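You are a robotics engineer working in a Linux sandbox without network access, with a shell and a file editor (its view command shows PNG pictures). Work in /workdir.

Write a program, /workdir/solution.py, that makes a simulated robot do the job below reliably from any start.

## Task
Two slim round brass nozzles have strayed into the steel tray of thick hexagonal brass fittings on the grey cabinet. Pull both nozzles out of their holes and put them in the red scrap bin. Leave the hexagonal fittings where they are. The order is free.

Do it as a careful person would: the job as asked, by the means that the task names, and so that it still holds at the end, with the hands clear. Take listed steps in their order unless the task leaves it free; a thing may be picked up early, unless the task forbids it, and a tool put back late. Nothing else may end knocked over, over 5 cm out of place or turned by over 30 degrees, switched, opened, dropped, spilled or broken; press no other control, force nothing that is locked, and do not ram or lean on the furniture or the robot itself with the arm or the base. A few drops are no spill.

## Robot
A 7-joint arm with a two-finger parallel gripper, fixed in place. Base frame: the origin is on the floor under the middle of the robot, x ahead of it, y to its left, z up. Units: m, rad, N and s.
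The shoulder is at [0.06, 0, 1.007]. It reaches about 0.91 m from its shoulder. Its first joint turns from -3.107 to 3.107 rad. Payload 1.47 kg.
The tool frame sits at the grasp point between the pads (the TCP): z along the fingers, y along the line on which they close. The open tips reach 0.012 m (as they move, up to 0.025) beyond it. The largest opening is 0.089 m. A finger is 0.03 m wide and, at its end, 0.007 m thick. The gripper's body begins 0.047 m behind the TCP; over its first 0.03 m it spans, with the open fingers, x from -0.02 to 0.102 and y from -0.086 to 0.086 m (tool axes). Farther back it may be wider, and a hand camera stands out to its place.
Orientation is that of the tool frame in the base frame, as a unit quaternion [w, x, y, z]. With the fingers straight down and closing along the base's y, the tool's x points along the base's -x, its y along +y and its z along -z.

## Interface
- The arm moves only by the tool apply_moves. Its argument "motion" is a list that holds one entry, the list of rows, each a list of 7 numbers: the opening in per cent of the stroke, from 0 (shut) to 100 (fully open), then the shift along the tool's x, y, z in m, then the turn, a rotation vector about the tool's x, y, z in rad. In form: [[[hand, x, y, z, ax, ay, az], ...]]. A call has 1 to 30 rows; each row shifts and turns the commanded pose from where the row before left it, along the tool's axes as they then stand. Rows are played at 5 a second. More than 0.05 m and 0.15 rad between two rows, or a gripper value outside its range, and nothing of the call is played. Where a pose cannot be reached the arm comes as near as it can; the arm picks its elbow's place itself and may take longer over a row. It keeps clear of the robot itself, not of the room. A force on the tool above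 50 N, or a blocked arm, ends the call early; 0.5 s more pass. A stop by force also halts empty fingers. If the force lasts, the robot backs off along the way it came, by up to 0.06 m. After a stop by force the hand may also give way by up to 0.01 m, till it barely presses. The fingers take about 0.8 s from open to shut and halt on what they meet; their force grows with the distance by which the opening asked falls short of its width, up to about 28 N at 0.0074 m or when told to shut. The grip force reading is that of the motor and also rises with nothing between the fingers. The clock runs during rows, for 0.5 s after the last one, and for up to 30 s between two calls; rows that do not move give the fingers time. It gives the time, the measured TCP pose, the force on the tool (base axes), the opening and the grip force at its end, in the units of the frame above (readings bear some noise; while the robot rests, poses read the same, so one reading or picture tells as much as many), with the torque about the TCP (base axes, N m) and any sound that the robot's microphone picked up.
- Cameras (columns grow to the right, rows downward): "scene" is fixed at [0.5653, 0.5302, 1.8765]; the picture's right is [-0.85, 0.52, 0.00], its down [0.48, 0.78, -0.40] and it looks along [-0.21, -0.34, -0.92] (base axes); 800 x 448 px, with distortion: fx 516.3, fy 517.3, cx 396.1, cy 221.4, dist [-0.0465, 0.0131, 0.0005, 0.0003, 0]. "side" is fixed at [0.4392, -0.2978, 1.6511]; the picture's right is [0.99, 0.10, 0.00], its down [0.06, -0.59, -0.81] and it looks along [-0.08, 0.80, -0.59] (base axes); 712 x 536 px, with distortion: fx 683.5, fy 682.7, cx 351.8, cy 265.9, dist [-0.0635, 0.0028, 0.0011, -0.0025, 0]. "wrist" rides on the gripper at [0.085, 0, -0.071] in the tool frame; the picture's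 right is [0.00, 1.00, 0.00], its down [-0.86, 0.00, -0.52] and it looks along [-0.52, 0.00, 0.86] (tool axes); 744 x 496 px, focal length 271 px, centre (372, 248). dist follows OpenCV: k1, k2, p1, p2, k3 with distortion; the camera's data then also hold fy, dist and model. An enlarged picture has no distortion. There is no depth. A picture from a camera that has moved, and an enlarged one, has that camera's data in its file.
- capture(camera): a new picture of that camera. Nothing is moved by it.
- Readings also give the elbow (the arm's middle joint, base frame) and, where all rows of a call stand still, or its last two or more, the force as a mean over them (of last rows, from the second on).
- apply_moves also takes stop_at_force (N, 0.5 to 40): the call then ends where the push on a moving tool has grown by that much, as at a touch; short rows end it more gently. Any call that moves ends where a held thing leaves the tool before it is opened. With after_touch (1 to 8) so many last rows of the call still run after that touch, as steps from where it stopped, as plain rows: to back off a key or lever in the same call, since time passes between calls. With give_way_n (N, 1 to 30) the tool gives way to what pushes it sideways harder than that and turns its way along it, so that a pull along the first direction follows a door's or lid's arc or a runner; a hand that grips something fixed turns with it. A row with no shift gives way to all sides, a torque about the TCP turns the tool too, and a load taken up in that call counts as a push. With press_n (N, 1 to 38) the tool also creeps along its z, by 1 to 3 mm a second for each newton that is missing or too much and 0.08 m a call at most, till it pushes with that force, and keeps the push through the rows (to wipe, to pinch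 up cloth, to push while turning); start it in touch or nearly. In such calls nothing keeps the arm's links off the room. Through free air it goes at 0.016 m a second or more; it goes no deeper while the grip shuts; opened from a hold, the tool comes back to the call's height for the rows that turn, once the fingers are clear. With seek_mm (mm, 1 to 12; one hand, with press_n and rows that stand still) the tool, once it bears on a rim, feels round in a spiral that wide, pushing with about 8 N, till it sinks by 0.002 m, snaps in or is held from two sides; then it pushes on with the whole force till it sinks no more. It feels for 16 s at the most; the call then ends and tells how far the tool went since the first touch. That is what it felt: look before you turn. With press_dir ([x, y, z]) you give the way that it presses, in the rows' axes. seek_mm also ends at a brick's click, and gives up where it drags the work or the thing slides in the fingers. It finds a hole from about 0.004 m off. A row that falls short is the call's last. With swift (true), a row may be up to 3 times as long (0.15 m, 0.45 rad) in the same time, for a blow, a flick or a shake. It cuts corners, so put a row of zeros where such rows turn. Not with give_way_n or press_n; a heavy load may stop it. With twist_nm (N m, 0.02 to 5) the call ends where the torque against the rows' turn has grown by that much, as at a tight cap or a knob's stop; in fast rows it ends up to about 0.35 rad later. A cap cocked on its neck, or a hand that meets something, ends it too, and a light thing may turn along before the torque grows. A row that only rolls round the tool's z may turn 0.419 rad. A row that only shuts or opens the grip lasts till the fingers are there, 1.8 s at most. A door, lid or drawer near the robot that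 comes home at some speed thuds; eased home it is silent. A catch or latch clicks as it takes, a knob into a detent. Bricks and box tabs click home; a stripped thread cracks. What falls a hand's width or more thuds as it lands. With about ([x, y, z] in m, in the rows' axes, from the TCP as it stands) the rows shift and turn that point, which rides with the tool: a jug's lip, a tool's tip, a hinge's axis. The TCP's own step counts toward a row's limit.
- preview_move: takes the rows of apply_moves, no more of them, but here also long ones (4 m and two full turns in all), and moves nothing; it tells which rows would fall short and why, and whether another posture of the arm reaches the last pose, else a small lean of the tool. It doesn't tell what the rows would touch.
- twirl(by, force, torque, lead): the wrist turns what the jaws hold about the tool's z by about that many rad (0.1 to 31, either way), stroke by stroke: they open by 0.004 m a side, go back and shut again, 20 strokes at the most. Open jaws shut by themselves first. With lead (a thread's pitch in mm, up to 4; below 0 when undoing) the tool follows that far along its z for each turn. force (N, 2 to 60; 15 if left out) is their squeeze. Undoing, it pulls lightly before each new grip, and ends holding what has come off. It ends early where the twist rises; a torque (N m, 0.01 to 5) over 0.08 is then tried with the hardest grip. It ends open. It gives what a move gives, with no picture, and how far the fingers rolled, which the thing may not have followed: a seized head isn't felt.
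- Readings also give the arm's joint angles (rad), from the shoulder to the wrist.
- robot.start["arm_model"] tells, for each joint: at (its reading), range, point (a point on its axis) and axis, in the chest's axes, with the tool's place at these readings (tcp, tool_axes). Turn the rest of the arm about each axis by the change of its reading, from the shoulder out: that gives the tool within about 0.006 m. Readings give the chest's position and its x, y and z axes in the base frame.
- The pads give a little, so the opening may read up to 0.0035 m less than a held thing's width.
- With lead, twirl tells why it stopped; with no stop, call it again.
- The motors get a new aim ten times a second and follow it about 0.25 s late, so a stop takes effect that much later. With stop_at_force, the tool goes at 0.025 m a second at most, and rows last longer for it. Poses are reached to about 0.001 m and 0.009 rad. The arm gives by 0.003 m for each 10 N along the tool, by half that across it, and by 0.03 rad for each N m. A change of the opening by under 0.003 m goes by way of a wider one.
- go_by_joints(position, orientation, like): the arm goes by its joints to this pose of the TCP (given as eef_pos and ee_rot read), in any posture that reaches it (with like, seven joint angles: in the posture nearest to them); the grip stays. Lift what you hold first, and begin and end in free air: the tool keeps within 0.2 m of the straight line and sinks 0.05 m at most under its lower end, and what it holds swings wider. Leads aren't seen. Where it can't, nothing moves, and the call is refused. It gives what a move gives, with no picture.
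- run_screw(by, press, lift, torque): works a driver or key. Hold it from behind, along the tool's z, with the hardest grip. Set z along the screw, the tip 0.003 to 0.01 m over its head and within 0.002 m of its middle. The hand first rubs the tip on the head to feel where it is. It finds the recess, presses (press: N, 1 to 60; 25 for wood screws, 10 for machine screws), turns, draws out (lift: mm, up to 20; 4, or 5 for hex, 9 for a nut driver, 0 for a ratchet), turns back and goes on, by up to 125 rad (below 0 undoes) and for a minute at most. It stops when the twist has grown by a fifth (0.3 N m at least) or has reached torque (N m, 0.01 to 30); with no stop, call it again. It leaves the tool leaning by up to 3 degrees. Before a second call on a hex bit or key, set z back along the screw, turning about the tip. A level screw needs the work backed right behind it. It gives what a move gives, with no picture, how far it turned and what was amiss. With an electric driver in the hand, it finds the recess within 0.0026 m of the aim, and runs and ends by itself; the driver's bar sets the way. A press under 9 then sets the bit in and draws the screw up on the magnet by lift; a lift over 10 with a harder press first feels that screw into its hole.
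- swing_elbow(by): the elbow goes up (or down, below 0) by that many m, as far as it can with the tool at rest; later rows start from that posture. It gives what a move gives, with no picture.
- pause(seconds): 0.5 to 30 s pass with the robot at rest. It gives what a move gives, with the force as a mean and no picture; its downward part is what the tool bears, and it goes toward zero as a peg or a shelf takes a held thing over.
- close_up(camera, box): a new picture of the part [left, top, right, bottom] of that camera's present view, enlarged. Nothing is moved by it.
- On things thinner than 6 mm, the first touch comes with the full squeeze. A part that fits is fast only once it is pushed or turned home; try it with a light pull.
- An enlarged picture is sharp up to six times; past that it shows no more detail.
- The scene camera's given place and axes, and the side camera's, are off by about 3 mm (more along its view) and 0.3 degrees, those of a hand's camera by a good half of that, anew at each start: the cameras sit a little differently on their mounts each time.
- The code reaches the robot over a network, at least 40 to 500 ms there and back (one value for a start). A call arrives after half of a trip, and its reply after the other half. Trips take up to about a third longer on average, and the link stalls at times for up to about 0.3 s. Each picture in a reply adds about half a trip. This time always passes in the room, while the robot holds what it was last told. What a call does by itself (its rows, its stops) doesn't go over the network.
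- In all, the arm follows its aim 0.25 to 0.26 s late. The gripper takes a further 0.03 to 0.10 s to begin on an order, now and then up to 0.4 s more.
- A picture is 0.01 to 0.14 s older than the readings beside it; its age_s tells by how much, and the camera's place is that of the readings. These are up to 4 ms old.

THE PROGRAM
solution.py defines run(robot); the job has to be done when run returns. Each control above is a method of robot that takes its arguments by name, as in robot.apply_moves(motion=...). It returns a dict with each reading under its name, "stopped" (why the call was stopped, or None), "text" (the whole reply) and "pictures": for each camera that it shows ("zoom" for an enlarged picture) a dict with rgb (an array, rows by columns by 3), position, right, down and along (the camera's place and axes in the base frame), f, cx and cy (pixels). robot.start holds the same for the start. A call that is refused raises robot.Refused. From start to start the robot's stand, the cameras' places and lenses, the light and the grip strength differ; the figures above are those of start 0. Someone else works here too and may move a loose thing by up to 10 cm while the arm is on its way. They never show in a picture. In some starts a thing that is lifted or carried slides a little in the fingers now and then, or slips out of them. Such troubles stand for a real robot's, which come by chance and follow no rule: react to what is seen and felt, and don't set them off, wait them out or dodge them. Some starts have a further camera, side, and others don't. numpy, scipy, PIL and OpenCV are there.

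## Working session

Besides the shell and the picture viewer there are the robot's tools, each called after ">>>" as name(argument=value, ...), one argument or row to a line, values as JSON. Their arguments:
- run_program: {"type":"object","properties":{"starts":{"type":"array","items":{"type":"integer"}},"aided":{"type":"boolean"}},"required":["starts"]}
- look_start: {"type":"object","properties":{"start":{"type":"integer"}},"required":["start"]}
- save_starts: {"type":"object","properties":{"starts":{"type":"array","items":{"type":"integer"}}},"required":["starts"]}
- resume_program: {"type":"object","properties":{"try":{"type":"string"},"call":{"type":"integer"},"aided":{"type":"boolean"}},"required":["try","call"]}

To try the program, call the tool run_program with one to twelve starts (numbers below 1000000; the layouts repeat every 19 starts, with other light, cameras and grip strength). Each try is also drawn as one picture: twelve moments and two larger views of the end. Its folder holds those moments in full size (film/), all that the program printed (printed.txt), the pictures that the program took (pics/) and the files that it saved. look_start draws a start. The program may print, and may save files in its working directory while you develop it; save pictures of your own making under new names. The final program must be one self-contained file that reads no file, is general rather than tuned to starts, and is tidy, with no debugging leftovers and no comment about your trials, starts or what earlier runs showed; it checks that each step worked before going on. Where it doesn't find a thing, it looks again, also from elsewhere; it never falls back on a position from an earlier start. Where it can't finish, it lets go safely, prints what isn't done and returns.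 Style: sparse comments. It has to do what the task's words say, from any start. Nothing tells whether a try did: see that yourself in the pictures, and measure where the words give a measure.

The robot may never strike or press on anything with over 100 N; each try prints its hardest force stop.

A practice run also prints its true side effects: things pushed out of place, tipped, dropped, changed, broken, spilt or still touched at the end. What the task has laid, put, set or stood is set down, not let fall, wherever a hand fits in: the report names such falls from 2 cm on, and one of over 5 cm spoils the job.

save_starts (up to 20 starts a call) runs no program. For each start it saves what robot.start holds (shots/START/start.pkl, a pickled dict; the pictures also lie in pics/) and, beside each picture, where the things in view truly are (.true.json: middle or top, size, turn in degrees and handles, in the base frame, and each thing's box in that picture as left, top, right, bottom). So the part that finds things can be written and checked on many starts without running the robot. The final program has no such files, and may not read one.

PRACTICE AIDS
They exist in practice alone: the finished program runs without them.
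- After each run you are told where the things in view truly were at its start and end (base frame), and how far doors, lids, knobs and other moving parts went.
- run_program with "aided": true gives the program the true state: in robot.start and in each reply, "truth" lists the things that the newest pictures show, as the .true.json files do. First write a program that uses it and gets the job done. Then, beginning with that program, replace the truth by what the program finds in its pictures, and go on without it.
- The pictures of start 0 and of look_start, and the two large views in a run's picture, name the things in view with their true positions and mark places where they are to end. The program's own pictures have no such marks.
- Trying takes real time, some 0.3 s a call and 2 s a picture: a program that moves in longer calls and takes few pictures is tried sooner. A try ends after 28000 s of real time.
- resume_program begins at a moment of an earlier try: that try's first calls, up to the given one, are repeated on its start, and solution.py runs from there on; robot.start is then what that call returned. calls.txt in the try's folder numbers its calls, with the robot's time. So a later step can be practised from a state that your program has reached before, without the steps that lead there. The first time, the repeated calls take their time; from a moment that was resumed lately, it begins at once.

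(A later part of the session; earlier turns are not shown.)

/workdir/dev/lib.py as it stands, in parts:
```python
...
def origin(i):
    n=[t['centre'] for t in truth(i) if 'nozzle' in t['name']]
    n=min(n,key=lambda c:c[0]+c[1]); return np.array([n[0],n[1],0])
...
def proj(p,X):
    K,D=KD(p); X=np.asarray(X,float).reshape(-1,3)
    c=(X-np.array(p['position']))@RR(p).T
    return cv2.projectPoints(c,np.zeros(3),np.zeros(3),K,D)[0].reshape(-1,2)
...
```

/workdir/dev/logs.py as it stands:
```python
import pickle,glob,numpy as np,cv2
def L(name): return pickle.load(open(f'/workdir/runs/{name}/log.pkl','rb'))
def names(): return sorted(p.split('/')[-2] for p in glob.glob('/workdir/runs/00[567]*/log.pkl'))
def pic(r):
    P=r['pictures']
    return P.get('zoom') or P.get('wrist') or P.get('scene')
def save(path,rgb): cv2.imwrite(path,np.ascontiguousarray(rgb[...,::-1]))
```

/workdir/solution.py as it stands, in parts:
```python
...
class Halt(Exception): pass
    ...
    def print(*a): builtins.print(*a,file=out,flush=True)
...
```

View /tmp/a.png

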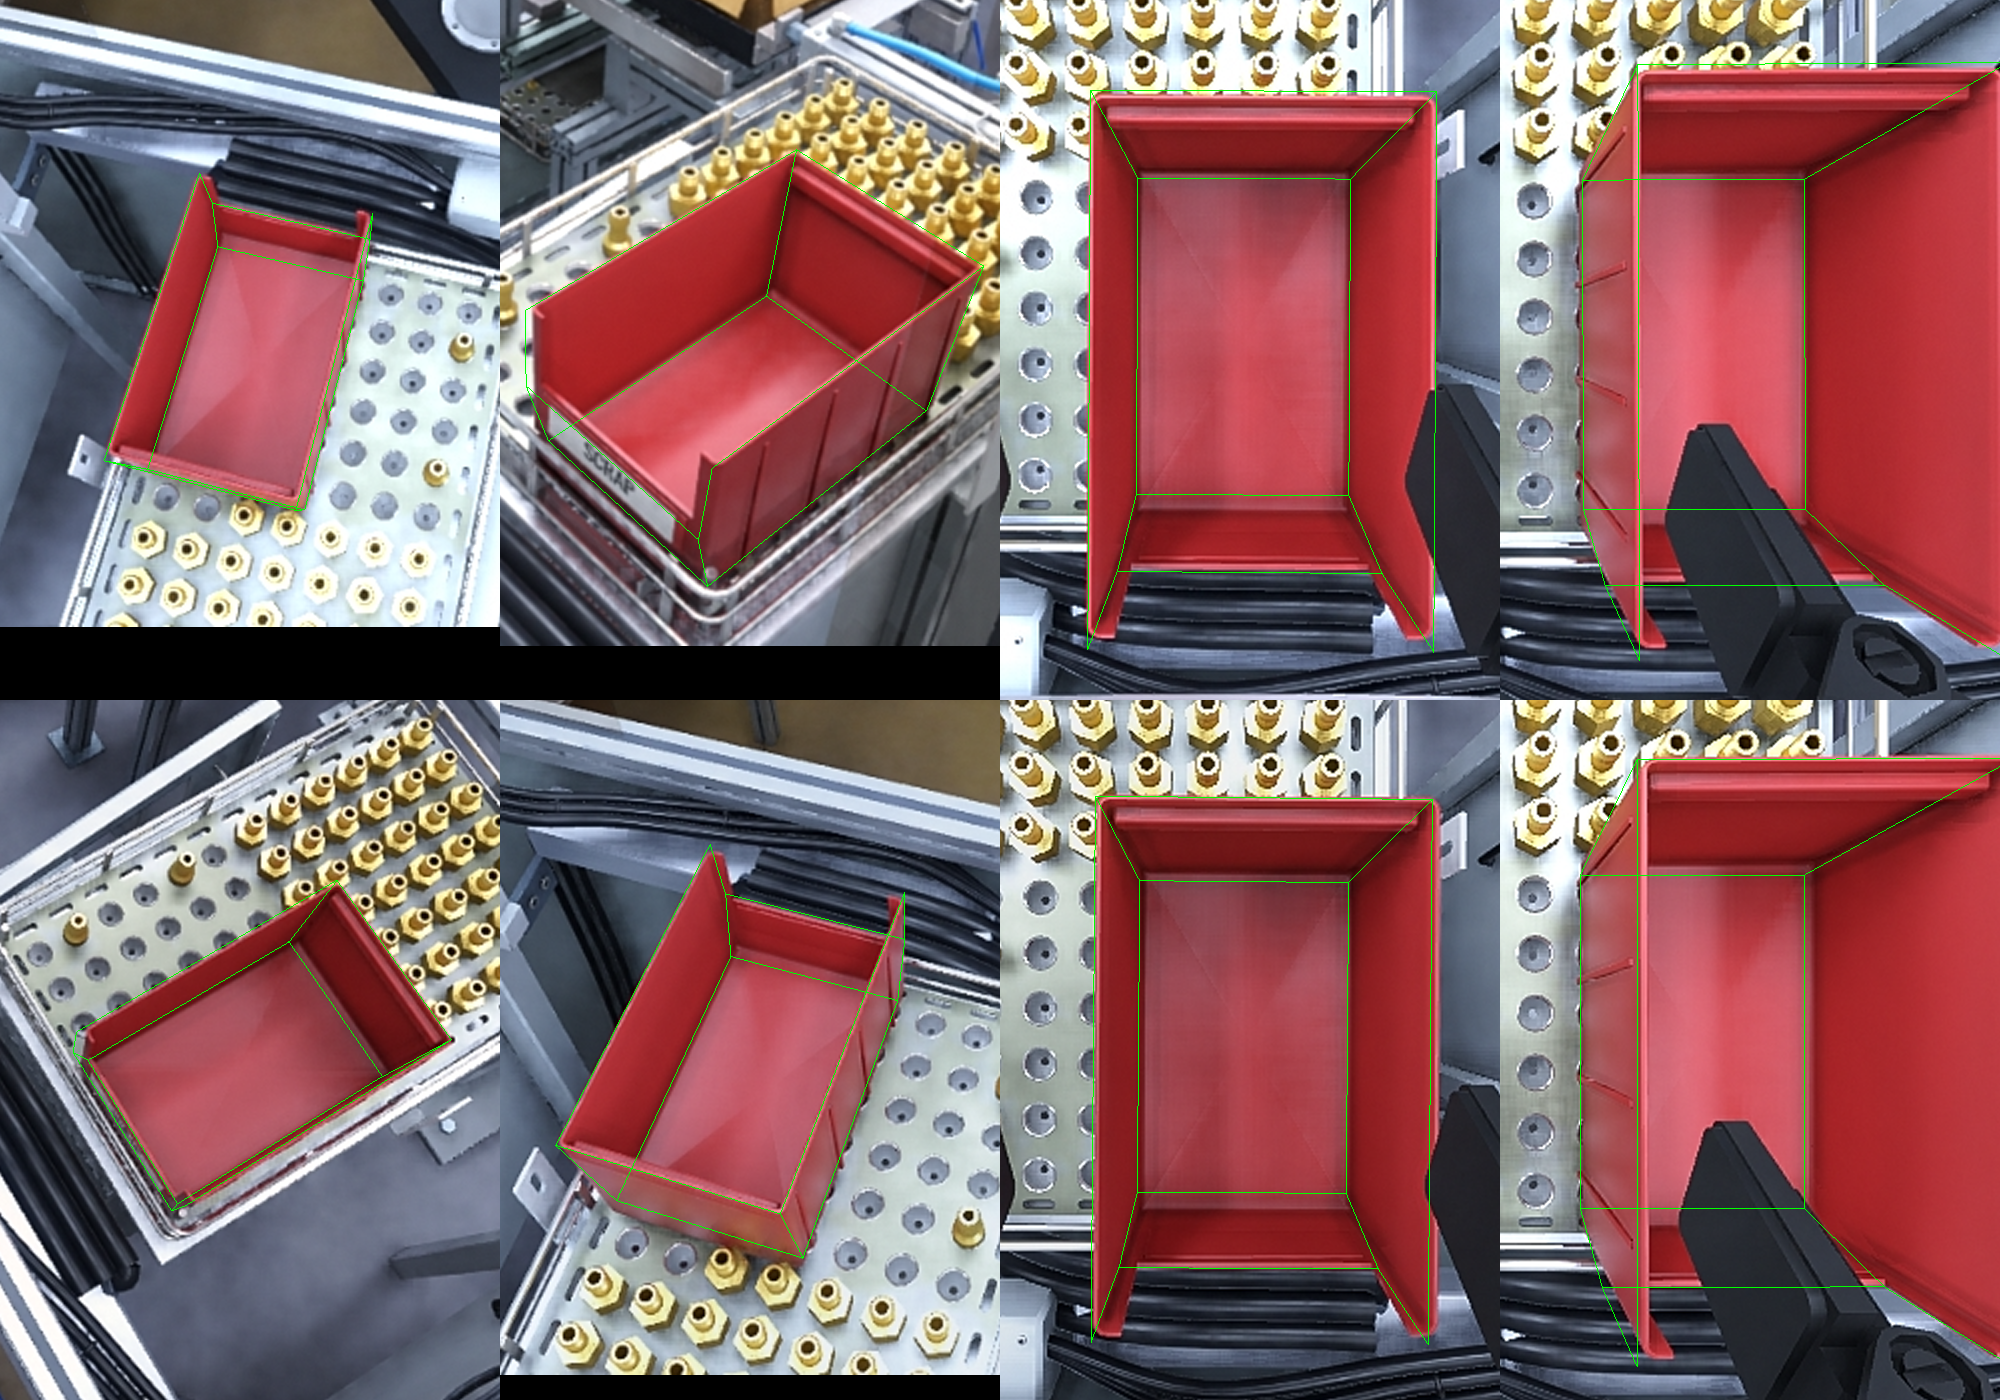

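```bash
cd /workdir/dev && cat > part_see.py <<'E'
"""Pull the two round nozzles out of the tray of hexagonal fittings and set them down in the red bin."""
from itertools import product

import cv2
import numpy as np
from scipy.ndimage import map_coordinates
from scipy.spatial.transform import Rotation as Rot

UP = np.array([0.0, 0.0, 1.0])
WANTED = 2

# The nozzle's radius along its axis, from the threaded foot to the barbed head.
RING_AT = np.linspace(-0.025, 0.025, 26)
RING_RADIUS = np.interp(
    RING_AT,
    [-0.025, -0.012, -0.0115, -0.0025, 0.0005, 0.015, 0.0155, 0.02, 0.025],
    [0.0083, 0.0083, 0.011, 0.011, 0.0067, 0.0067, 0.008, 0.008, 0.006])

# Parts standing in a hole, as (radius, bottom, top) over the tray's plate.
FITTING_SHAPE = ((0.015, 0.0, 0.012), (0.0085, 0.012, 0.038))
NOZZLE_SHAPE = ((0.011, 0.0, 0.011), (0.008, 0.011, 0.038))

PITCH, ROWS, COLUMNS, HOLE_RADIUS = 0.037, 12, 7, 0.0105
HOLES = np.array([[PITCH * (i - (ROWS - 1) / 2), PITCH * (j - (COLUMNS - 1) / 2), 0.0]
                  for i in range(ROWS) for j in range(COLUMNS)])
TRAY_INSIDE, TRAY_OUTSIDE, RIM_HEIGHT = (0.228, 0.148), (0.24, 0.16), 0.033

# Half length and half width of the bin; its low wall is at -x.
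BIN_FOOT, BIN_TOP, BIN_HEIGHT, BIN_LOW_WALL, BIN_FLOOR = (0.105, 0.069), (0.1175, 0.074), 0.125, 0.063, 0.004


def unit(v):
    return v / np.maximum(np.linalg.norm(v, axis=-1, keepdims=True), 1e-9)


def ramp(x, low, high):
    return np.clip((x - low) / (high - low), 0, 1)


def climb(score, seeds, spread, keep=3, rounds=12, brood=40):
    """Maximise a batched score by random search with a shrinking spread round the best seeds."""
    rng = np.random.default_rng(0)
    seeds = np.asarray(seeds, float)
    points = seeds[np.argsort(-score(seeds))[:keep]]
    for k in range(rounds):
        steps = rng.normal(size=(brood // 2, len(spread))) * spread * 0.78 ** k
        trials = points[:, None] + np.vstack([steps, -steps])
        ranks = np.argsort(-score(trials.reshape(-1, len(spread))).reshape(len(points), -1))
        points = np.take_along_axis(trials, ranks[:, :brood // 10, None], 1).mean(1)
    values = score(points)
    return points[values.argmax()], values.max()


class Frame:
    """A level frame given by its origin and heading."""

    def __init__(self, x, y, z, yaw):
        self.origin, self.yaw = np.array([x, y, z]), yaw
        c, s = np.cos(yaw), np.sin(yaw)
        self.axes = np.array([[c, -s, 0], [s, c, 0], [0, 0, 1]])

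    def world(self, local):
        return np.asarray(local) @ self.axes.T + self.origin

    def local(self, world):
        return (np.asarray(world) - self.origin) @ self.axes


class View:
    """A picture as maps of evidence for brass and for red: +1 yes, -1 no, 0 glare or darkness."""

    def __init__(self, picture):
        self.eye = np.array(picture["position"], float)
        self.axes = np.array([picture["right"], picture["down"], picture["along"]], float)
        self.focal = np.array([picture["f"], picture.get("fy", picture["f"])], float)
        self.centre = np.array([picture["cx"], picture["cy"]], float) - 0.5
        rgb = np.asarray(picture["rgb"], np.float32)
        if picture.get("dist") is not None:
            lens = np.array([[self.focal[0], 0, self.centre[0]], [0, self.focal[1], self.centre[1]], [0, 0, 1]])
            rgb = cv2.undistort(rgb, lens, np.array(picture["dist"], float))
        rgb = cv2.GaussianBlur(rgb, (0, 0), 0.6)
        self.light = np.log(rgb + 20)
        warm, yellow = -np.diff(self.light, axis=2).transpose(2, 0, 1)
        brass = ramp(yellow + 0.25 * np.clip(warm, 0, 0.6), 0.18, 0.34)
        red = ramp(warm, 0.2, 0.4) * ramp(yellow, 0.25, 0.1)
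        lit = ramp(rgb.max(2), 55, 85)
        self.brass = lit * (brass - (1 - brass) * (1 - 0.9 * ramp(rgb[..., 0], 235, 250) * (1 - red)))
        self.red = red - (1 - red) * (0.2 + 0.8 * lit)

    def project(self, points):
        p = (np.asarray(points) - self.eye) @ self.axes.T
        return p[..., :2] / np.maximum(p[..., 2:], 1e-3) * self.focal + self.centre

    def on_level(self, pixel, z):
        ray = np.append((np.asarray(pixel) - self.centre) / self.focal, 1) @ self.axes
        return self.eye + ray * (z - self.eye[2]) / ray[2]

    def sample(self, image, points):
        pixels = self.project(points)
        return map_coordinates(image, [pixels[..., 1], pixels[..., 0]], order=1)

    def cover(self, solids):
        """Mask of what some convex solids, each given by its corners, hide."""
        mask = np.zeros(self.red.shape, np.uint8)
        for corners in solids:
            pixels = np.clip(self.project(corners), -5000, 5000)
            cv2.fillConvexPoly(mask, cv2.convexHull((pixels * 16).astype(np.int32)), 1, shift=4)
        return mask


def blobs(mask):
    """(area, centre) of each patch of a mask, the largest first."""
    _, _, stats, centres = cv2.connectedComponentsWithStats(mask.astype(np.uint8))
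    return sorted(zip(stats[1:, cv2.CC_STAT_AREA], centres[1:]), key=lambda blob: -blob[0])


def bin_faces():
    def corner(sx, sy, z):
        half = np.add(BIN_FOOT, np.subtract(BIN_TOP, BIN_FOOT) * z / BIN_HEIGHT)
        return sx * half[0], sy * half[1], z

    def wall(a, b, height):
        return [corner(*a, 0), corner(*b, 0), corner(*b, height), corner(*a, height)]

    return np.array([[corner(sx, sy, 0) for sx, sy in product((-1, 1), repeat=2)],
                     wall((-1, -1), (-1, 1), BIN_LOW_WALL), wall((1, -1), (1, 1), BIN_HEIGHT),
                     wall((-1, -1), (1, -1), BIN_HEIGHT), wall((-1, 1), (1, 1), BIN_HEIGHT)])


def find_bin(views, level, level_slack):
    """Frame of the bin's foot from its red outline, or None. It stands at about the given level."""
    faces = bin_faces()

    def overlaps(poses):
        result = []
        for pose in poses:
            masks = [view.cover(Frame(*pose).world(faces)) for view in views]
            result.append([(cv2.mean(view.red, mask)[0], cv2.countNonZero(mask)) for view, mask in zip(views, masks)])
        return np.array(result)

    patches = [blobs(view.red > 0.3)[:1] for view in views]
    weights = np.array([1 / max(found[0][0], 500) if found else 0 for found in patches])
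    seeds = [[*view.on_level(centre, level + BIN_HEIGHT / 2)[:2], level, yaw]
             for view, found in zip(views, patches) for _, centre in found
             for yaw in np.radians(range(0, 360, 15))]
    if not seeds:
        return None

    def score(poses):
        return overlaps(poses).prod(2) @ weights

    pose, _ = climb(score, seeds, [0.012, 0.012, level_slack, 0.1], keep=4, rounds=7, brood=20)
    turned = pose + [0, 0, 0, np.pi]
    pose, _ = climb(score, [pose, turned], [0.005, 0.005, level_slack / 2, 0.03], keep=2, brood=30)
    return Frame(*pose) if overlaps([pose])[0, :, 0].max() > 0.8 else None


def find_tray(views, near):
    """Frame of the middle of the tray's plate from its grid of holes and parts, or None."""
    cell, reach = PITCH / 20, 240
    grid = np.dstack([*np.mgrid[-reach:reach + 1, -reach:reach + 1] * cell, np.zeros((2 * reach + 1,) * 2)])
    radius = np.hypot(*np.mgrid[-10:11, -10:11]) * cell

    def match(image, pattern):
        pattern = pattern - pattern.mean()
        return cv2.filter2D(image, -1, (pattern / pattern.clip(0).sum()).astype(np.float32))

    evidence = 0
    for view in views:
        light = view.sample(view.light[..., 1], near.world(grid))
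        edges = ramp(np.hypot(*np.gradient(light)), 0, 0.12) * (view.sample(view.brass, near.world(grid)) < 0)
        holes = match(edges.astype(np.float32), np.exp(-((radius - HOLE_RADIUS) / 0.002) ** 2))
        parts = [match(view.sample(view.brass.clip(0), near.world(grid + top * UP)), radius < r)
                 for r, _, top in FITTING_SHAPE]
        evidence = evidence + (holes + 0.25 * sum(parts)).astype(np.float32) / len(views)

    def score(poses):
        holes = np.array([Frame(x, y, 0, yaw).world(HOLES) for x, y, yaw in poses]) / cell + reach
        return map_coordinates(evidence, [holes[..., 0], holes[..., 1]], order=1).mean(1)

    def comb(teeth):
        return (np.arange(20 * teeth - 19) % 20 == 0).astype(np.float32)

    seeds = []
    for degrees in np.arange(-24, 24.1, 1.5):
        turn = cv2.getRotationMatrix2D((reach, reach), -degrees, 1)
        sums = cv2.sepFilter2D(cv2.warpAffine(evidence, turn, evidence.shape), -1, comb(COLUMNS), comb(ROWS),
                               borderType=cv2.BORDER_CONSTANT)
        peak = np.array(np.unravel_index(sums.argmax(), sums.shape)) - reach
        seeds.append([*Frame(0, 0, 0, np.radians(degrees)).world([*peak * cell, 0])[:2], np.radians(degrees)])
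    (x, y, yaw), value = climb(score, seeds, [0.001, 0.001, 0.008], keep=2, rounds=8)
    DEBUG['tray'] = value, evidence
    return Frame(*near.world([x, y, 0]), near.yaw + yaw) if value > 0.05 else None


def standing(foot, shape, margin=0.0):
    """The convex pieces of a part that stands at foot."""
    angles = np.linspace(0, 2 * np.pi, 16, endpoint=False)
    circle = np.column_stack([np.cos(angles), np.sin(angles), 0 * angles])
    return [np.vstack([foot + (radius + margin) * circle + z * UP for z in (bottom, top + margin)])
            for radius, bottom, top in shape]


def hexagon_votes(views, tray, bin_frame):
    """For each hole, the evidence for and against brass where a fitting is wider than a nozzle."""
    votes = np.zeros((len(HOLES), 2))
    angles = np.linspace(0, 2 * np.pi, 24, endpoint=False)
    ring = np.column_stack([0.0128 * np.cos(angles), 0.0128 * np.sin(angles), 0 * angles + 0.009])
    for view in views:
        open_view = view.brass * (1 - cv2.dilate(view.cover(bin_frame.world(bin_faces())), np.ones((5, 5))))
        for index, foot in enumerate(tray.world(HOLES)):
            core = view.cover(standing(foot, NOZZLE_SHAPE))
            seen = view.sample(open_view * (1 - core), foot + ring)
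            votes[index] += seen.clip(0).sum(), (-seen).clip(0).sum()
    return votes


class Nozzle:
    """A nozzle's middle and the direction from its foot to its head."""

    def __init__(self, centre, axis):
        self.centre, self.axis = np.array(centre), unit(np.array(axis))

    def pieces(self, margin=0.0):
        side = unit(np.cross(self.axis, [0.6, 0.64, 0.48]))
        circle = Rot.from_rotvec(np.outer(np.linspace(0, 2 * np.pi, 16), self.axis)).apply(side)
        rings = self.centre + np.multiply.outer(RING_AT * (1 + margin / 0.025), self.axis)[:, None] \
            + np.multiply.outer(RING_RADIUS + margin, circle)
        return np.concatenate([rings[:-1], rings[1:]], axis=1)


def outline_overlap(view, image, poses):
    """Sum of an evidence map over the nozzle's outline (m2), and the outline's area, for rows of middle and axis."""
    centres, axes = poses[:, :3], unit(poses[:, 3:])
    depth = np.linalg.norm(centres - view.eye, axis=1, keepdims=True)
    sight = (centres - view.eye) / depth
    cos = (axes * sight).sum(1, keepdims=True)
    along = unit(axes - cos * sight + 1e-6 * view.axes[0])
    across = np.cross(sight, along)
    scale = 1 / (1 + RING_AT * cos / depth)
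    middle, major = RING_AT * np.sqrt((1 - cos ** 2).clip(0)) * scale, RING_RADIUS * scale
    minor = np.hypot(major * cos, 0.0013)
    low, high = (middle - minor).min(1, keepdims=True), (middle + minor).max(1, keepdims=True)
    t = low + (high - low) * (np.arange(24) + 0.5) / 24
    half = np.sqrt((major[:, None] ** 2 * (1 - ((t[..., None] - middle[:, None]) / minor[:, None]) ** 2)).max(2).clip(0))
    w = half[..., None] * (np.arange(10) - 4.5) / 5
    points = (centres[:, None] + t[..., None] * along[:, None])[:, :, None] + w[..., None] * across[:, None, None]
    area = 2 * half * (high - low) / 24
    return (view.sample(image, points).mean(2) * area).sum(1), area.sum(1)


def fit_nozzle(views, images, spot, level, guess=None):
    """The nozzle near a spot that best explains the brass maps, and how well it does so in each view."""
    images = [cv2.GaussianBlur(image, (0, 0), 0.0009 * view.focal[0] / np.linalg.norm(spot - view.eye))
              for view, image in zip(views, images)]

    def score(poses):
        return sum(outline_overlap(view, image, poses)[0] for view, image in zip(views, images))

    if guess is None:
        axes = [(UP, 0.013), (UP, 0.025), (-UP, 0.013), (-UP, 0.025)]
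        axes += [([np.cos(a), np.sin(a), rise], 0.01 + 0.01 * abs(rise))
                 for a in np.radians(range(0, 360, 30)) for rise in (-1, 0, 1)]
        seeds = []
        for axis, height in axes:
            trials = np.array([[spot[0] + dx, spot[1] + dy, level + height, *unit(np.array(axis))]
                               for dx, dy in product(np.linspace(-0.018, 0.018, 7), repeat=2)])
            seeds.append(trials[score(trials).argmax()])
        pose, _ = climb(score, seeds, [0.003] * 3 + [0.18] * 3, keep=10, rounds=8, brood=30)
    else:
        pose = np.r_[guess.centre, guess.axis]
    pose[3:] = unit(pose[3:])
    flipped = np.r_[pose[:3], -pose[3:]]
    pose, _ = climb(score, [pose, flipped], [0.0015] * 3 + [0.09] * 3, keep=2, brood=60)
    return Nozzle(pose[:3], pose[3:]), [np.divide(*outline_overlap(view, image, pose[None]))[0]
                                        for view, image in zip(views, images)]

DEBUG = {}
E
cat > t_see.py <<'E'
import sys,time
from logs import *
from part_see import *
np.set_printoptions(suppress=True,linewidth=200)
def tr(r,name): return [t for t in r['truth'] if name in t['name']]
if __name__=='__main__':
  for n in names()[:-1][int(sys.argv[1])::int(sys.argv[2])]:
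    l=dict(L(n)); t0=time.time()
    c=np.array(tr(l['survey1'],'bin')[0]['centre']); c[2]=.966
    err=lambda b,c: 'None' if b is None else str(np.r_[(b.origin-c)@b.axes*1e3,np.degrees(b.yaw)%360-45].round(1))
    b0=find_bin([View(l['start']['pictures']['scene'])],1.0,.02); t1=time.time()
    V=[View(pic(l[k])) for k in ('survey1','survey2')]
    b=find_bin(V,b0.origin[2],.006); t2=time.time()
    tray=find_tray(V,b); t3=time.time()
    A=min([np.array(t['centre']) for t in tr(l['survey2'],'noz')],key=lambda c:c[0]); ct=Frame(A[0],A[1],.966,np.pi/4).world([.1665,-.111,0])
    votes=hexagon_votes(V,tray,b); t4=time.time()
    print(n[4:],err(b0,c),err(b,c),err(tray,ct),'%.3f'%DEBUG['tray'][0],np.diff([t0,t1,t2,t3,t4]).round(1))
  print((100*votes[:,0]/(votes.sum(1)+1e-9)).reshape(12,7)[::-1,::-1].astype(int)); print(votes.sum(1).reshape(12,7)[::-1,::-1].astype(int))
  e=DEBUG['tray'][1][::-1,::-1]; cv2.imwrite('/tmp/a.png',cv2.resize((e*300+100).clip(0,255).astype(np.uint8),None,fx=2,fy=2))
E
python t_see.py 0 3
```

```text
start0 [-3.7  2.6 11.9 -0. ] [-3.   0.5 -0.  -0.2] [31.7 72.8 -0.  -0.8] 0.129 [1.  1.9 1.  0.1]
start13 [ 0.2 -3.1 -1.2 -0.1] [-1.8 -1.7  4.   0. ] [-149.1   71.9    4.    -0. ] 0.122 [0.8 2.2 0.9 0.1]
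start18 [-0.7  3.7 13.4  0.2] [-1.6 -2.1  4.  -0.1] [-149.3   32.9    4.    -0.1] 0.112 [0.9 1.8 1.  0.1]
start5 [ 6.4  3.7 19.4 -0.2] [-1.9 -0.1  4.8 -0.2] [-184.7  110.1    4.8   -0.2] 0.132 [0.8 1.8 0.9 0.1]
start13 [ 0.2 -3.1 -1.2 -0.1] [-2.1 -1.9  3.6  0.1] [-150.    71.7    3.6    0. ] 0.116 [0.9 1.8 0.9 0.1]
start22 [ -2.4   1.8  -1.7 179.9] [-2.6  1.4  2.9 -0.3] [-148.3   36.3    2.9   -0.2] 0.127 [0.7 1.8 1.  0.1]
start25 [-4.3 -0.8  4.4  0.1] [-1.   0.9  1.8 -0.1] [-183.8   37.7    1.8    0.1] 0.136 [0.8 1.7 0.9 0.1]
start28 [-0.2 11.  22.1  0.3] [-1.1  1.   2.8 -0.1] [-147.9   37.4    2.8   -0.1] 0.122 [0.8 1.7 0.9 0.1]
start31 [-4.3 -4.1  4.  -0.3] [-1.6 -0.1 -3.7 -0.2] [-221.    73.9   -3.7    0.2] 0.115 [0.9 2.3 0.9 0.1]
start34 [-4.4 -3.1 13.1 -0.3] [-0.7  0.8  0.6 -0.2] [33.6 73.6  0.6 -0.8] 0.134 [0.9 2.  0.9 0.1]
start37 [-7.1 -0.1 10.6  0.2] [-3.7  1.1 -2.9 -0.2] [-149.4   74.7   -2.9   -0.1] 0.134 [0.8 1.9 1.  0.1]
start40 [-10.8  -1.9  14.2   0.2] [-1.   0.9 -1.5 -0.3] [-183.8   73.9   -1.5   -0.3] 0.132 [0.9 1.9 1.  0.1]
[[0 0 2 2 0 0 0]
 [0 0 0 0 0 0 0]
 [0 0 0 0 0 0 0]
 [0 0 0 0 0 0 0]
 [0 0 0 0 0 0 0]
 [0 0 0 0 0 0 0]
 [0 0 0 0 0 0 0]
 [0 0 0 0 0 0 0]
 [0 0 0 0 0 0 0]
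 [0 0 0 0 0 0 0]
 [0 0 0 0 0 0 0]
 [0 0 0 0 0 0 0]]
[[17 19 19 18 13  4  0]
 [19 22 22 24 15  0  0]
 [20 22 27 29 19  0  0]
 [18 24 33 35 21  0  0]
 [20 23 28 34 22  0  0]
 [20 15 15 25 17  0  0]
 [16 10 10 23 15  0  0]
 [ 8  7  9 13 12  2  0]
 [ 6  5 13 13  3  3  3]
 [ 8 13 19 14  6 12 15]
 [18 19 18 17 17 18 18]
 [16 17 17 17 17 16 16]]
```

View /tmp/a.png

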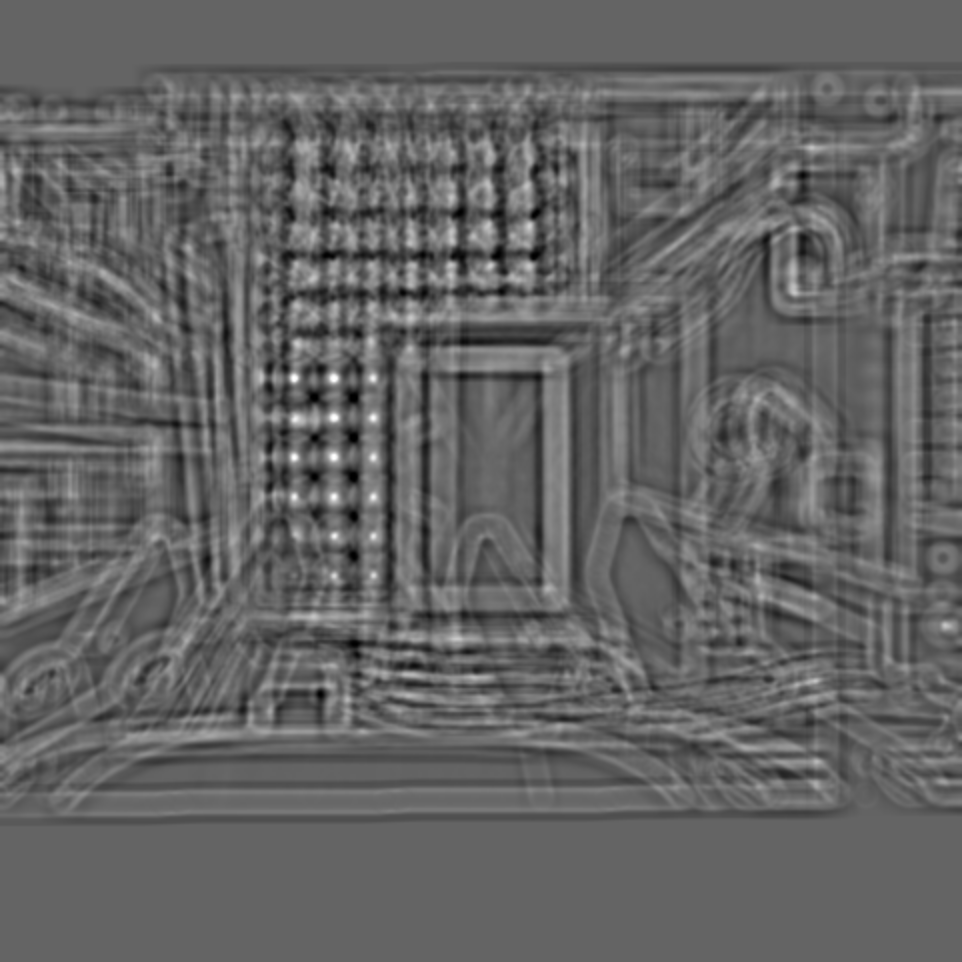

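```bash
cd /workdir/dev && cat > fing.py <<'E'
from logs import *
from part_see import *
from scipy.optimize import minimize
def toolpose(r):
    q=r['ee_rot']; return np.array(r['eef_pos']),Rot.from_quat([q[1],q[2],q[3],q[0]])
def finger(q,w):
    a,b,t1,t2,zt,dy=q
    return [np.array([[sx*hw,s*(w/2+dy+t),z] for sx in(-1,1) for hw,tt,z in((a,t1,zt),(b,t2,-.016)) for t in(0,tt)]) for s in(-1,1)]
D=[]
for n in names()[:-1]:
    l=dict(L(n))
    for k in('survey1','survey2'):
        r=l[k]; p=pic(r); v=View(p); dark=(1-2*ramp(cv2.GaussianBlur(p['rgb'].astype(np.float32),(0,0),.6).max(2),70,110)).astype(np.float32)
        D.append((v,dark,*toolpose(r),r['width'],p['rgb']))
if __name__=='__main__':
    v,dark,P,R,w,rgb=D[0]; print(R.inv().apply(v.eye-P),w)
    def cost(q): return -sum((v.cover([P+R.apply(f) for f in finger(q/1000,w)])*dark).sum() for v,dark,P,R,w,_ in D[::2]+D[1::6])/1e4
    r=minimize(cost,np.array([15,15,7,9,12,0.]),method='Powell',options=dict(xtol=1e-2,ftol=1e-4,maxiter=3)); q=r.x/1000; print(r.x,r.fun)
    tiles=[]
    for v,dark,P,R,w,rgb in D[0:12:3]:
        im=cv2.resize(rgb,None,fx=3,fy=3,interpolation=cv2.INTER_CUBIC)
        for f in finger(q,w): cv2.polylines(im,[cv2.convexHull(((v.project(P+R.apply(f))*3+1)*16).astype(np.int32))],True,(0,255,0),1,shift=4)
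        tiles.append(np.hstack([im[850:1400,480:880],im[850:1400,1370:1770]]))
    save('/tmp/a.png',np.vstack([np.hstack(tiles[:2]),np.hstack(tiles[2:])]))
E
time python fing.py
```

```text
[ 0.08575488  0.0002484  -0.07190994] 0.089
[12.32521663 16.38196605  4.60712194 19.04080145 11.01515197  0.16933279] -50.5342
real	0m11.111s
user	0m9.859s
sys	0m1.305s
```

View /tmp/a.png

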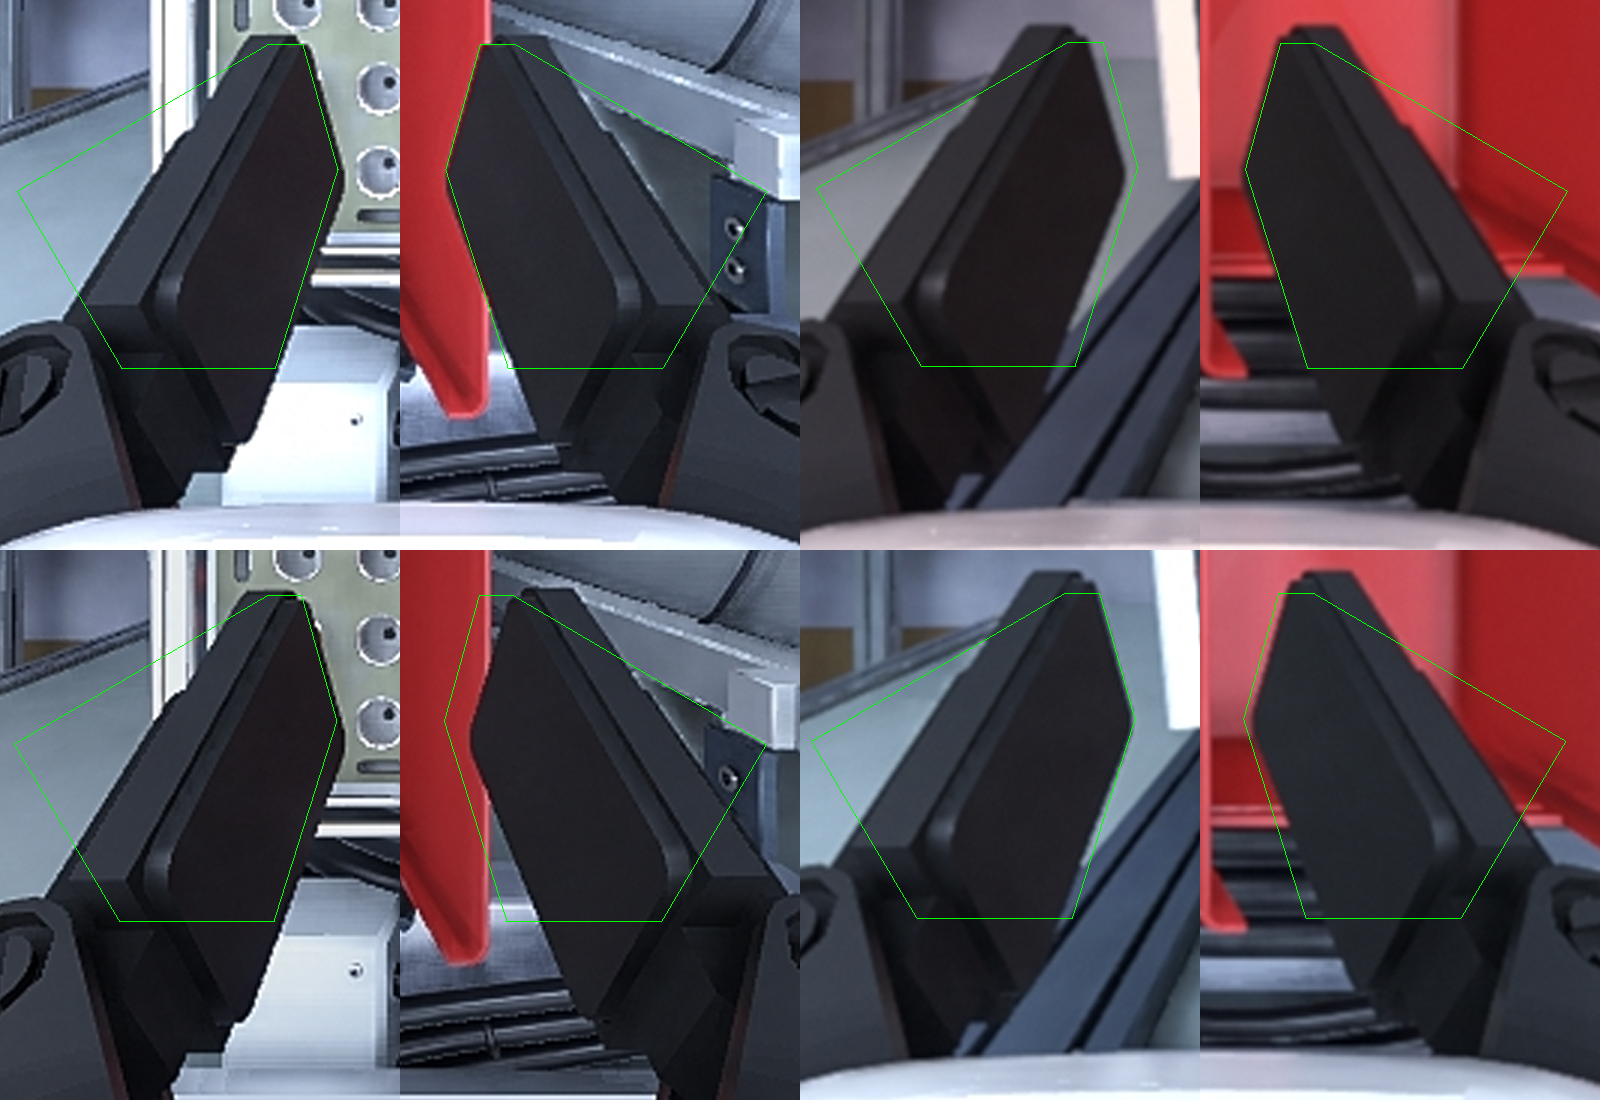

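```bash
cd /workdir/dev && python - <<'E'
s=open('part_see.py').read()
# camera mount
s=s.replace('''def blobs(mask):''','''def mount_error(views, poses):
    """How far the hand camera sits from its stated place (tool axes), judged by the outline of the open fingers."""
    edges, normals = [], []
    inner, outer, half, tip = STROKE / 2, STROKE / 2 + FINGER_THICKNESS, FINGER_WIDTH / 2, TIP_OPEN
    for side, t in product((-1, 1), np.linspace(0.15, 0.85, 6)):
        edges += [(half, side * (inner + t * FINGER_THICKNESS), tip), (half * (2 * t - 1), side * inner, tip),
                  (-half, side * inner, tip - 0.025 * t), (half, side * outer, tip - 0.012 * t)]
        normals += [(0.86, 0, 0.52), (0, -side, 0), (0, -side, 0), (0, side, 0)]
    images = [cv2.GaussianBlur(ramp(view.value, 55, 130), (0, 0), 1.0) for view in views]

    def score(errors):
        total = 0
        for view, image, (position, rotation) in zip(views, images, poses):
            for sign in (-1, 1):
                points = np.add(edges, sign * 0.0006 * np.array(normals)) - errors[:, None]
                total = total + sign * view.sample(image, position + points @ rotation.as_matrix().T).mean(1)
        return total / len(views)

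    error, contrast = climb(score, list(product(np.linspace(-0.008, 0.008, 17), repeat=3)), [0.0006] * 3)
    DEBUG['mount'] = contrast
    return error if contrast > 0.2 else np.zeros(3)


def blobs(mask):''')
s=s.replace('''def unit(v):''','''STROKE, FINGER_WIDTH, FINGER_THICKNESS, TIP_OPEN = 0.089, 0.03, 0.007, 0.012


def unit(v):''',1).replace('''0.004


STROKE''','''0.004

STROKE''')
s=s.replace("lit = ramp(rgb.max(2), 55, 85)","self.value = rgb.max(2)\n        lit = ramp(self.value, 55, 85)")
a=s.index('def find_tray'); b=s.index('def standing')
s=s[:a]+'''def find_tray(views, bin_frame):
    """Frame of the middle of the tray's plate from its grid of holes and parts, or None."""
    cell, reach = PITCH / 20, 220
    grid = np.dstack([*np.mgrid[-reach:reach + 1, -reach:reach + 1] * cell, np.zeros((2 * reach + 1,) * 2)])
    ring = np.exp(-((np.hypot(*np.mgrid[-10:11, -10:11]) * cell - HOLE_RADIUS) / 0.002) ** 2)
    ring = (ring - ring.mean()) / (ring - ring.mean()).clip(0).sum()
    holes, parts, seen = 0, 0, 0.01
    for view in views:
        visible = 1 - view.cover(bin_frame.world(bin_faces())).astype(np.float32)
        plate, tops = bin_frame.world(grid), bin_frame.world(grid + 0.03 * UP)
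        edges = ramp(np.hypot(*np.gradient(view.sample(view.light[..., 1], plate))), 0, 0.12)
        brass = cv2.blur(view.sample(view.brass.clip(0) * visible, tops), (7, 7))
        weight = view.sample(visible * (view.value > 70), plate)
        holes = holes + cv2.filter2D(edges, -1, ring) * weight * (brass < 0.1)
        parts = parts + ramp(brass, 0.1, 0.4) * weight
        seen = seen + cv2.blur(weight, (7, 7))
    holes, parts = holes / np.maximum(seen, 1), parts / np.maximum(seen, 1)

    def lookup(image, points):
        return map_coordinates(image, np.moveaxis(points[..., :2] / cell + reach, -1, 0), order=1)

    def sites(rows, columns):
        return np.dstack([*np.mgrid[-rows:rows + 1, -columns:columns + 1] * PITCH,
                          np.zeros((2 * rows + 1, 2 * columns + 1))])

    def score(poses):
        points = np.array([Frame(x, y, 0, yaw).world(sites(6, 6)) for x, y, yaw in poses])
        return (lookup(holes, points).clip(0) ** 2).sum((1, 2))

    phases = np.linspace(-PITCH / 2, PITCH / 2, 12, endpoint=False)
    (x, y, yaw), _ = climb(score, list(product(phases, phases, np.radians(range(-30, 31, 2)))), [0.0015, 0.0015, 0.015])
    lattice = Frame(x, y, 0, yaw).world(sites(ROWS, ROWS))
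    on_tray = np.maximum(ramp(lookup(holes, lattice), 0.15, 0.35), lookup(parts, lattice))
    on_tray[(abs(lattice[..., :2]) < BIN_FOOT).all(2)] = 1
    counts = sliding_window_view(on_tray, (ROWS, COLUMNS)).mean((2, 3))
    i, j = np.unravel_index(counts.argmax(), counts.shape)
    middle = lattice[i:i + ROWS, j:j + COLUMNS].mean((0, 1))
    DEBUG['tray'] = np.sort(counts.ravel())[::-1][:2], on_tray
    return Frame(*bin_frame.world(middle), bin_frame.yaw + yaw) if counts.max() > 0.5 else None


'''+s[b:]
s=s.replace("from scipy.ndimage","from numpy.lib.stride_tricks import sliding_window_view\nfrom scipy.ndimage")
open('part_see.py','w').write(s)
E
cat > t_see.py <<'E'
import sys,time
from logs import *
from part_see import *
cv2.setNumThreads(1)
np.set_printoptions(suppress=True,linewidth=200)
def tr(r,name): return [t for t in r['truth'] if name in t['name']]
def toolpose(r):
    q=r['ee_rot']; return np.array(r['eef_pos']),Rot.from_quat([q[1],q[2],q[3],q[0]])
if __name__=='__main__':
  for n in names()[:-1][int(sys.argv[1])::int(sys.argv[2])]:
    l=dict(L(n)); t0=time.time()
    c=np.array(tr(l['survey1'],'bin')[0]['centre']); c[2]=.966
    err=lambda b,c: 'None' if b is None else str(np.r_[(b.origin-c)@b.axes*1e3,np.degrees(b.yaw)%360-45].round(1))
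    K=('survey1','survey2'); V=[View(pic(l[k])) for k in K]; P=[toolpose(l[k]) for k in K]
    e=mount_error(V,P)
    for v,p in zip(V,P): v.eye+=p[1].apply(e)
    b=find_bin(V,.975,.006); t2=time.time()
    tray=find_tray(V,b); t3=time.time()
    N=sorted([np.array(t['centre']) for t in tr(l['survey2'],'noz')],key=lambda c:c[0]); A=N[0]; ct=Frame(A[0],A[1],.966,np.pi/4).world([.1665,-.111,0])
    votes=hexagon_votes(V,tray,b); t4=time.time()
    nz,q=fit_nozzle(V,[v.brass for v in V],N[1],b.origin[2]); t5=time.time()
    print(n[9:],(e*1e3).round(1),'%.2f'%DEBUG['mount'],err(b,c),err(tray,ct),DEBUG['tray'][0].round(2),((nz.centre-N[1])@b.axes*1e3).round(1),nz.axis.round(2),np.round(q,2),np.diff([t0,t2,t3,t5]).round(1))
  print(np.hstack([(9.9*votes[:,0]/(votes.sum(1)+1e-9)).reshape(12,7)[::-1,::-1].astype(int),votes.sum(1).reshape(12,7)[::-1,::-1].astype(int)]))
  print((DEBUG['tray'][1][::-1,::-1]*9.9).astype(int)[1:18,4:19])
E
python t_see.py 0 3
```

```text
0 [ 0.9 -0.6  1.3] 0.60 [-1.2  0.9 -1.3 -0.2] [ 0.9  1.3 -1.3  0.4] [0.82 0.78] [  0.7   2.1 -13.5] [-0.11  0.21 -0.97] [0.65 0.22] [2.4 0.8 0.9]
13 [-1.7 -2.5  4.5] 0.64 [-1.1  0.7 -0.7 -0. ] [ 0.9  2.1 -0.7  0.1] [0.82 0.76] [ -0.4   1.  -14. ] [-0.12  0.19 -0.97] [0.65 0.22] [2.1 0.7 0.9]
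18 [-1.6 -2.9  3.3] 0.63 [-1.4  0.7  0.1 -0. ] [ 0.9 -0.3  0.1  0.3] [0.71 0.66] [ -0.1   0.  -10.4] [ 0.1  -0.24  0.96] [0.57 0.18] [2.1 0.7 0.8]
5 [-2.8 -1.1  4.8] 0.63 [-1.8  1.1 -0.4 -0.1] [ 0.4  0.6 -0.4 -0. ] [0.79 0.75] [ -0.1   0.6 -13.4] [-0.11  0.22 -0.97] [0.62 0.14] [2.2 0.7 0.8]
13 [-1.6 -2.4  4.1] 0.62 [-1.7  0.6 -0.6  0.1] [ 0.5  1.6 -0.6  0.4] [0.8  0.76] [-0.7 -0.  -9. ] [ 0.1  -0.22  0.97] [0.65 0.24] [2.3 0.9 0.9]
22 [-0.6  0.5  2.8] 0.56 [-1.8  1.   0.3 -0.2] [ 0.4 -1.1  0.3 -0.2] [0.7  0.66] [  0.4   0.  -12. ] [ 0.09 -0.25  0.96] [ 0.5  -0.11] [2.  0.7 0.7]
25 [-1.3 -0.4  1.3] 0.61 [-1.6  0.7 -0.1  0. ] [ 0.5  0.8 -0.1  0.2] [0.81 0.76] [-0.4 -0.2 -9.9] [ 0.09 -0.24  0.97] [0.66 0.22] [2.3 0.8 0.9]
28 [-1.1  1.1  1.8] 0.56 [-1.1 -0.2  0.6 -0. ] [ 0.9 -0.7  0.6 -0. ] [0.72 0.67] [ 0.8 -1.1 -9.5] [ 0.1  -0.25  0.96] [0.51 0.1 ] [2.2 0.8 0.8]
31 [ 2.  -0.7 -3.3] 0.59 [-1.7  0.8  0.2 -0.1] [0.6 0.5 0.2 0.1] [0.83 0.78] [ -0.3   0.8 -14.4] [-0.13  0.18 -0.98] [0.72 0.63] [2.1 0.7 0.8]
34 [-0.5  0.4  1.2] 0.60 [-0.8  0.5 -0.2 -0.2] [ 1.3 -0.2 -0.2 -0.1] [0.82 0.79] [  1.6   0.8 -14.2] [-0.08  0.25 -0.96] [0.66 0.33] [2.2 0.9 0.9]
37 [ 3.  -0.  -0.9] 0.62 [-1.5  1.1 -0.7 -0.1] [ 0.9  2.8 -0.7  0.1] [0.76 0.72] [  0.8   2.3 -14.3] [-0.09  0.23 -0.97] [0.59 0.09] [2.  0.9 0.8]
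40 [ 0.1  1.  -0.6] 0.56 [-1.6 -0.2 -0.4 -0.3] [ 0.9 -0.8 -0.4 -0.2] [0.77 0.73] [  0.8  -1.1 -10.9] [ 0.09 -0.25  0.96] [0.61 0.14] [2.2 0.7 0.8]
[[ 4  4  8  6  5  5  4  6  3  5  7  8  7  8]
 [ 2  4  2  4  6  6  3  9  9 10 11 11 13 12]
 [ 1  0  1  1  3  4  1 11 11 13 10 13 12 11]
 [ 0  0  0  0  0  1  1 14 12 12 12 11 11 12]
 [ 0  0  0  0  0  0  0 15 15 16 14 10  9 10]
 [ 0  0  0  0  0  0  0 18 18 13  4  0  0  0]
 [ 0  0  0  0  0  0  0 22 23 15  0  0  0  0]
 [ 0  0  0  0  0  0  0 27 28 19  0  0  0  0]
 [ 0  0  0  0  0  0  0 33 35 21  0  0  0  0]
 [ 0  0  0  0  0  0  0 29 34 21  0  0  0  0]
 [ 0  0  0  0  0  0  0 14 26 17  0  0  0  0]
 [ 0  0  0  0  0  0  0 11 23 16  0  0  0  0]]
[[0 0 0 0 0 0 0 0 0 0 0 0 0 0 0]
 [0 1 1 4 0 0 0 0 0 0 0 0 0 1 0]
 [0 0 0 5 5 5 5 5 5 5 0 0 0 0 0]
 [0 0 0 9 9 9 9 9 7 6 0 0 0 0 0]
 [0 0 0 8 7 8 8 7 7 6 0 0 0 0 0]
 [0 0 0 8 7 7 5 3 5 3 0 0 0 0 0]
 [0 0 0 5 4 5 4 2 2 0 0 0 0 0 0]
 [0 0 0 2 7 2 2 0 0 0 0 0 0 0 0]
 [0 0 0 9 9 9 9 9 9 9 0 0 0 0 0]
 [0 0 0 4 9 9 9 9 9 9 0 0 0 0 0]
 [0 0 0 9 9 9 9 9 9 9 0 0 0 0 0]
 [0 0 0 9 9 9 9 9 9 9 0 0 0 0 0]
 [0 0 0 9 9 9 9 9 9 9 0 0 0 0 0]
 [0 0 0 4 9 9 9 9 9 9 0 0 0 0 0]
 [0 0 0 0 0 0 0 0 0 0 0 0 0 0 0]
 [5 0 0 0 0 0 0 0 0 0 0 0 0 0 0]
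 [0 0 0 0 0 0 0 0 0 0 0 0 0 0 0]]
```

```bash
cd /workdir/dev && python -c "
from t_see import *
T=[];B=[]
for n in ['007_start40','006_start22','005_start1','007_start37']:
    l=dict(L(n)); p=pic(l['survey2']); v=View(p)
    T.append(cv2.resize(p['rgb'][60:330,310:430],None,fx=4,fy=4,interpolation=cv2.INTER_NEAREST))
    B.append(cv2.resize(np.dstack([(v.brass[60:330,310:430]*127+128).astype(np.uint8)]*3),None,fx=4,fy=4,interpolation=cv2.INTER_NEAREST))
save('/tmp/a.png',np.hstack([T[0],B[0],T[1],B[1]]))
l=dict(L('006_start22')); print(pic(l['survey2'])['rgb'][149,333:357].T)
"
```

```text
[[252 253 255 247 221 182 165 173 184 184 173 166 162 155 143 139 178 232 253 255 251 226 191 198]
 [255 253 254 244 214 170 149 154 165 164 152 142 133 121 107 109 160 224 252 255 251 227 194 204]
 [253 251 250 233 193 137 106 104 110 108  95  85  75  65  59  75 141 213 243 246 239 215 189 207]]
```

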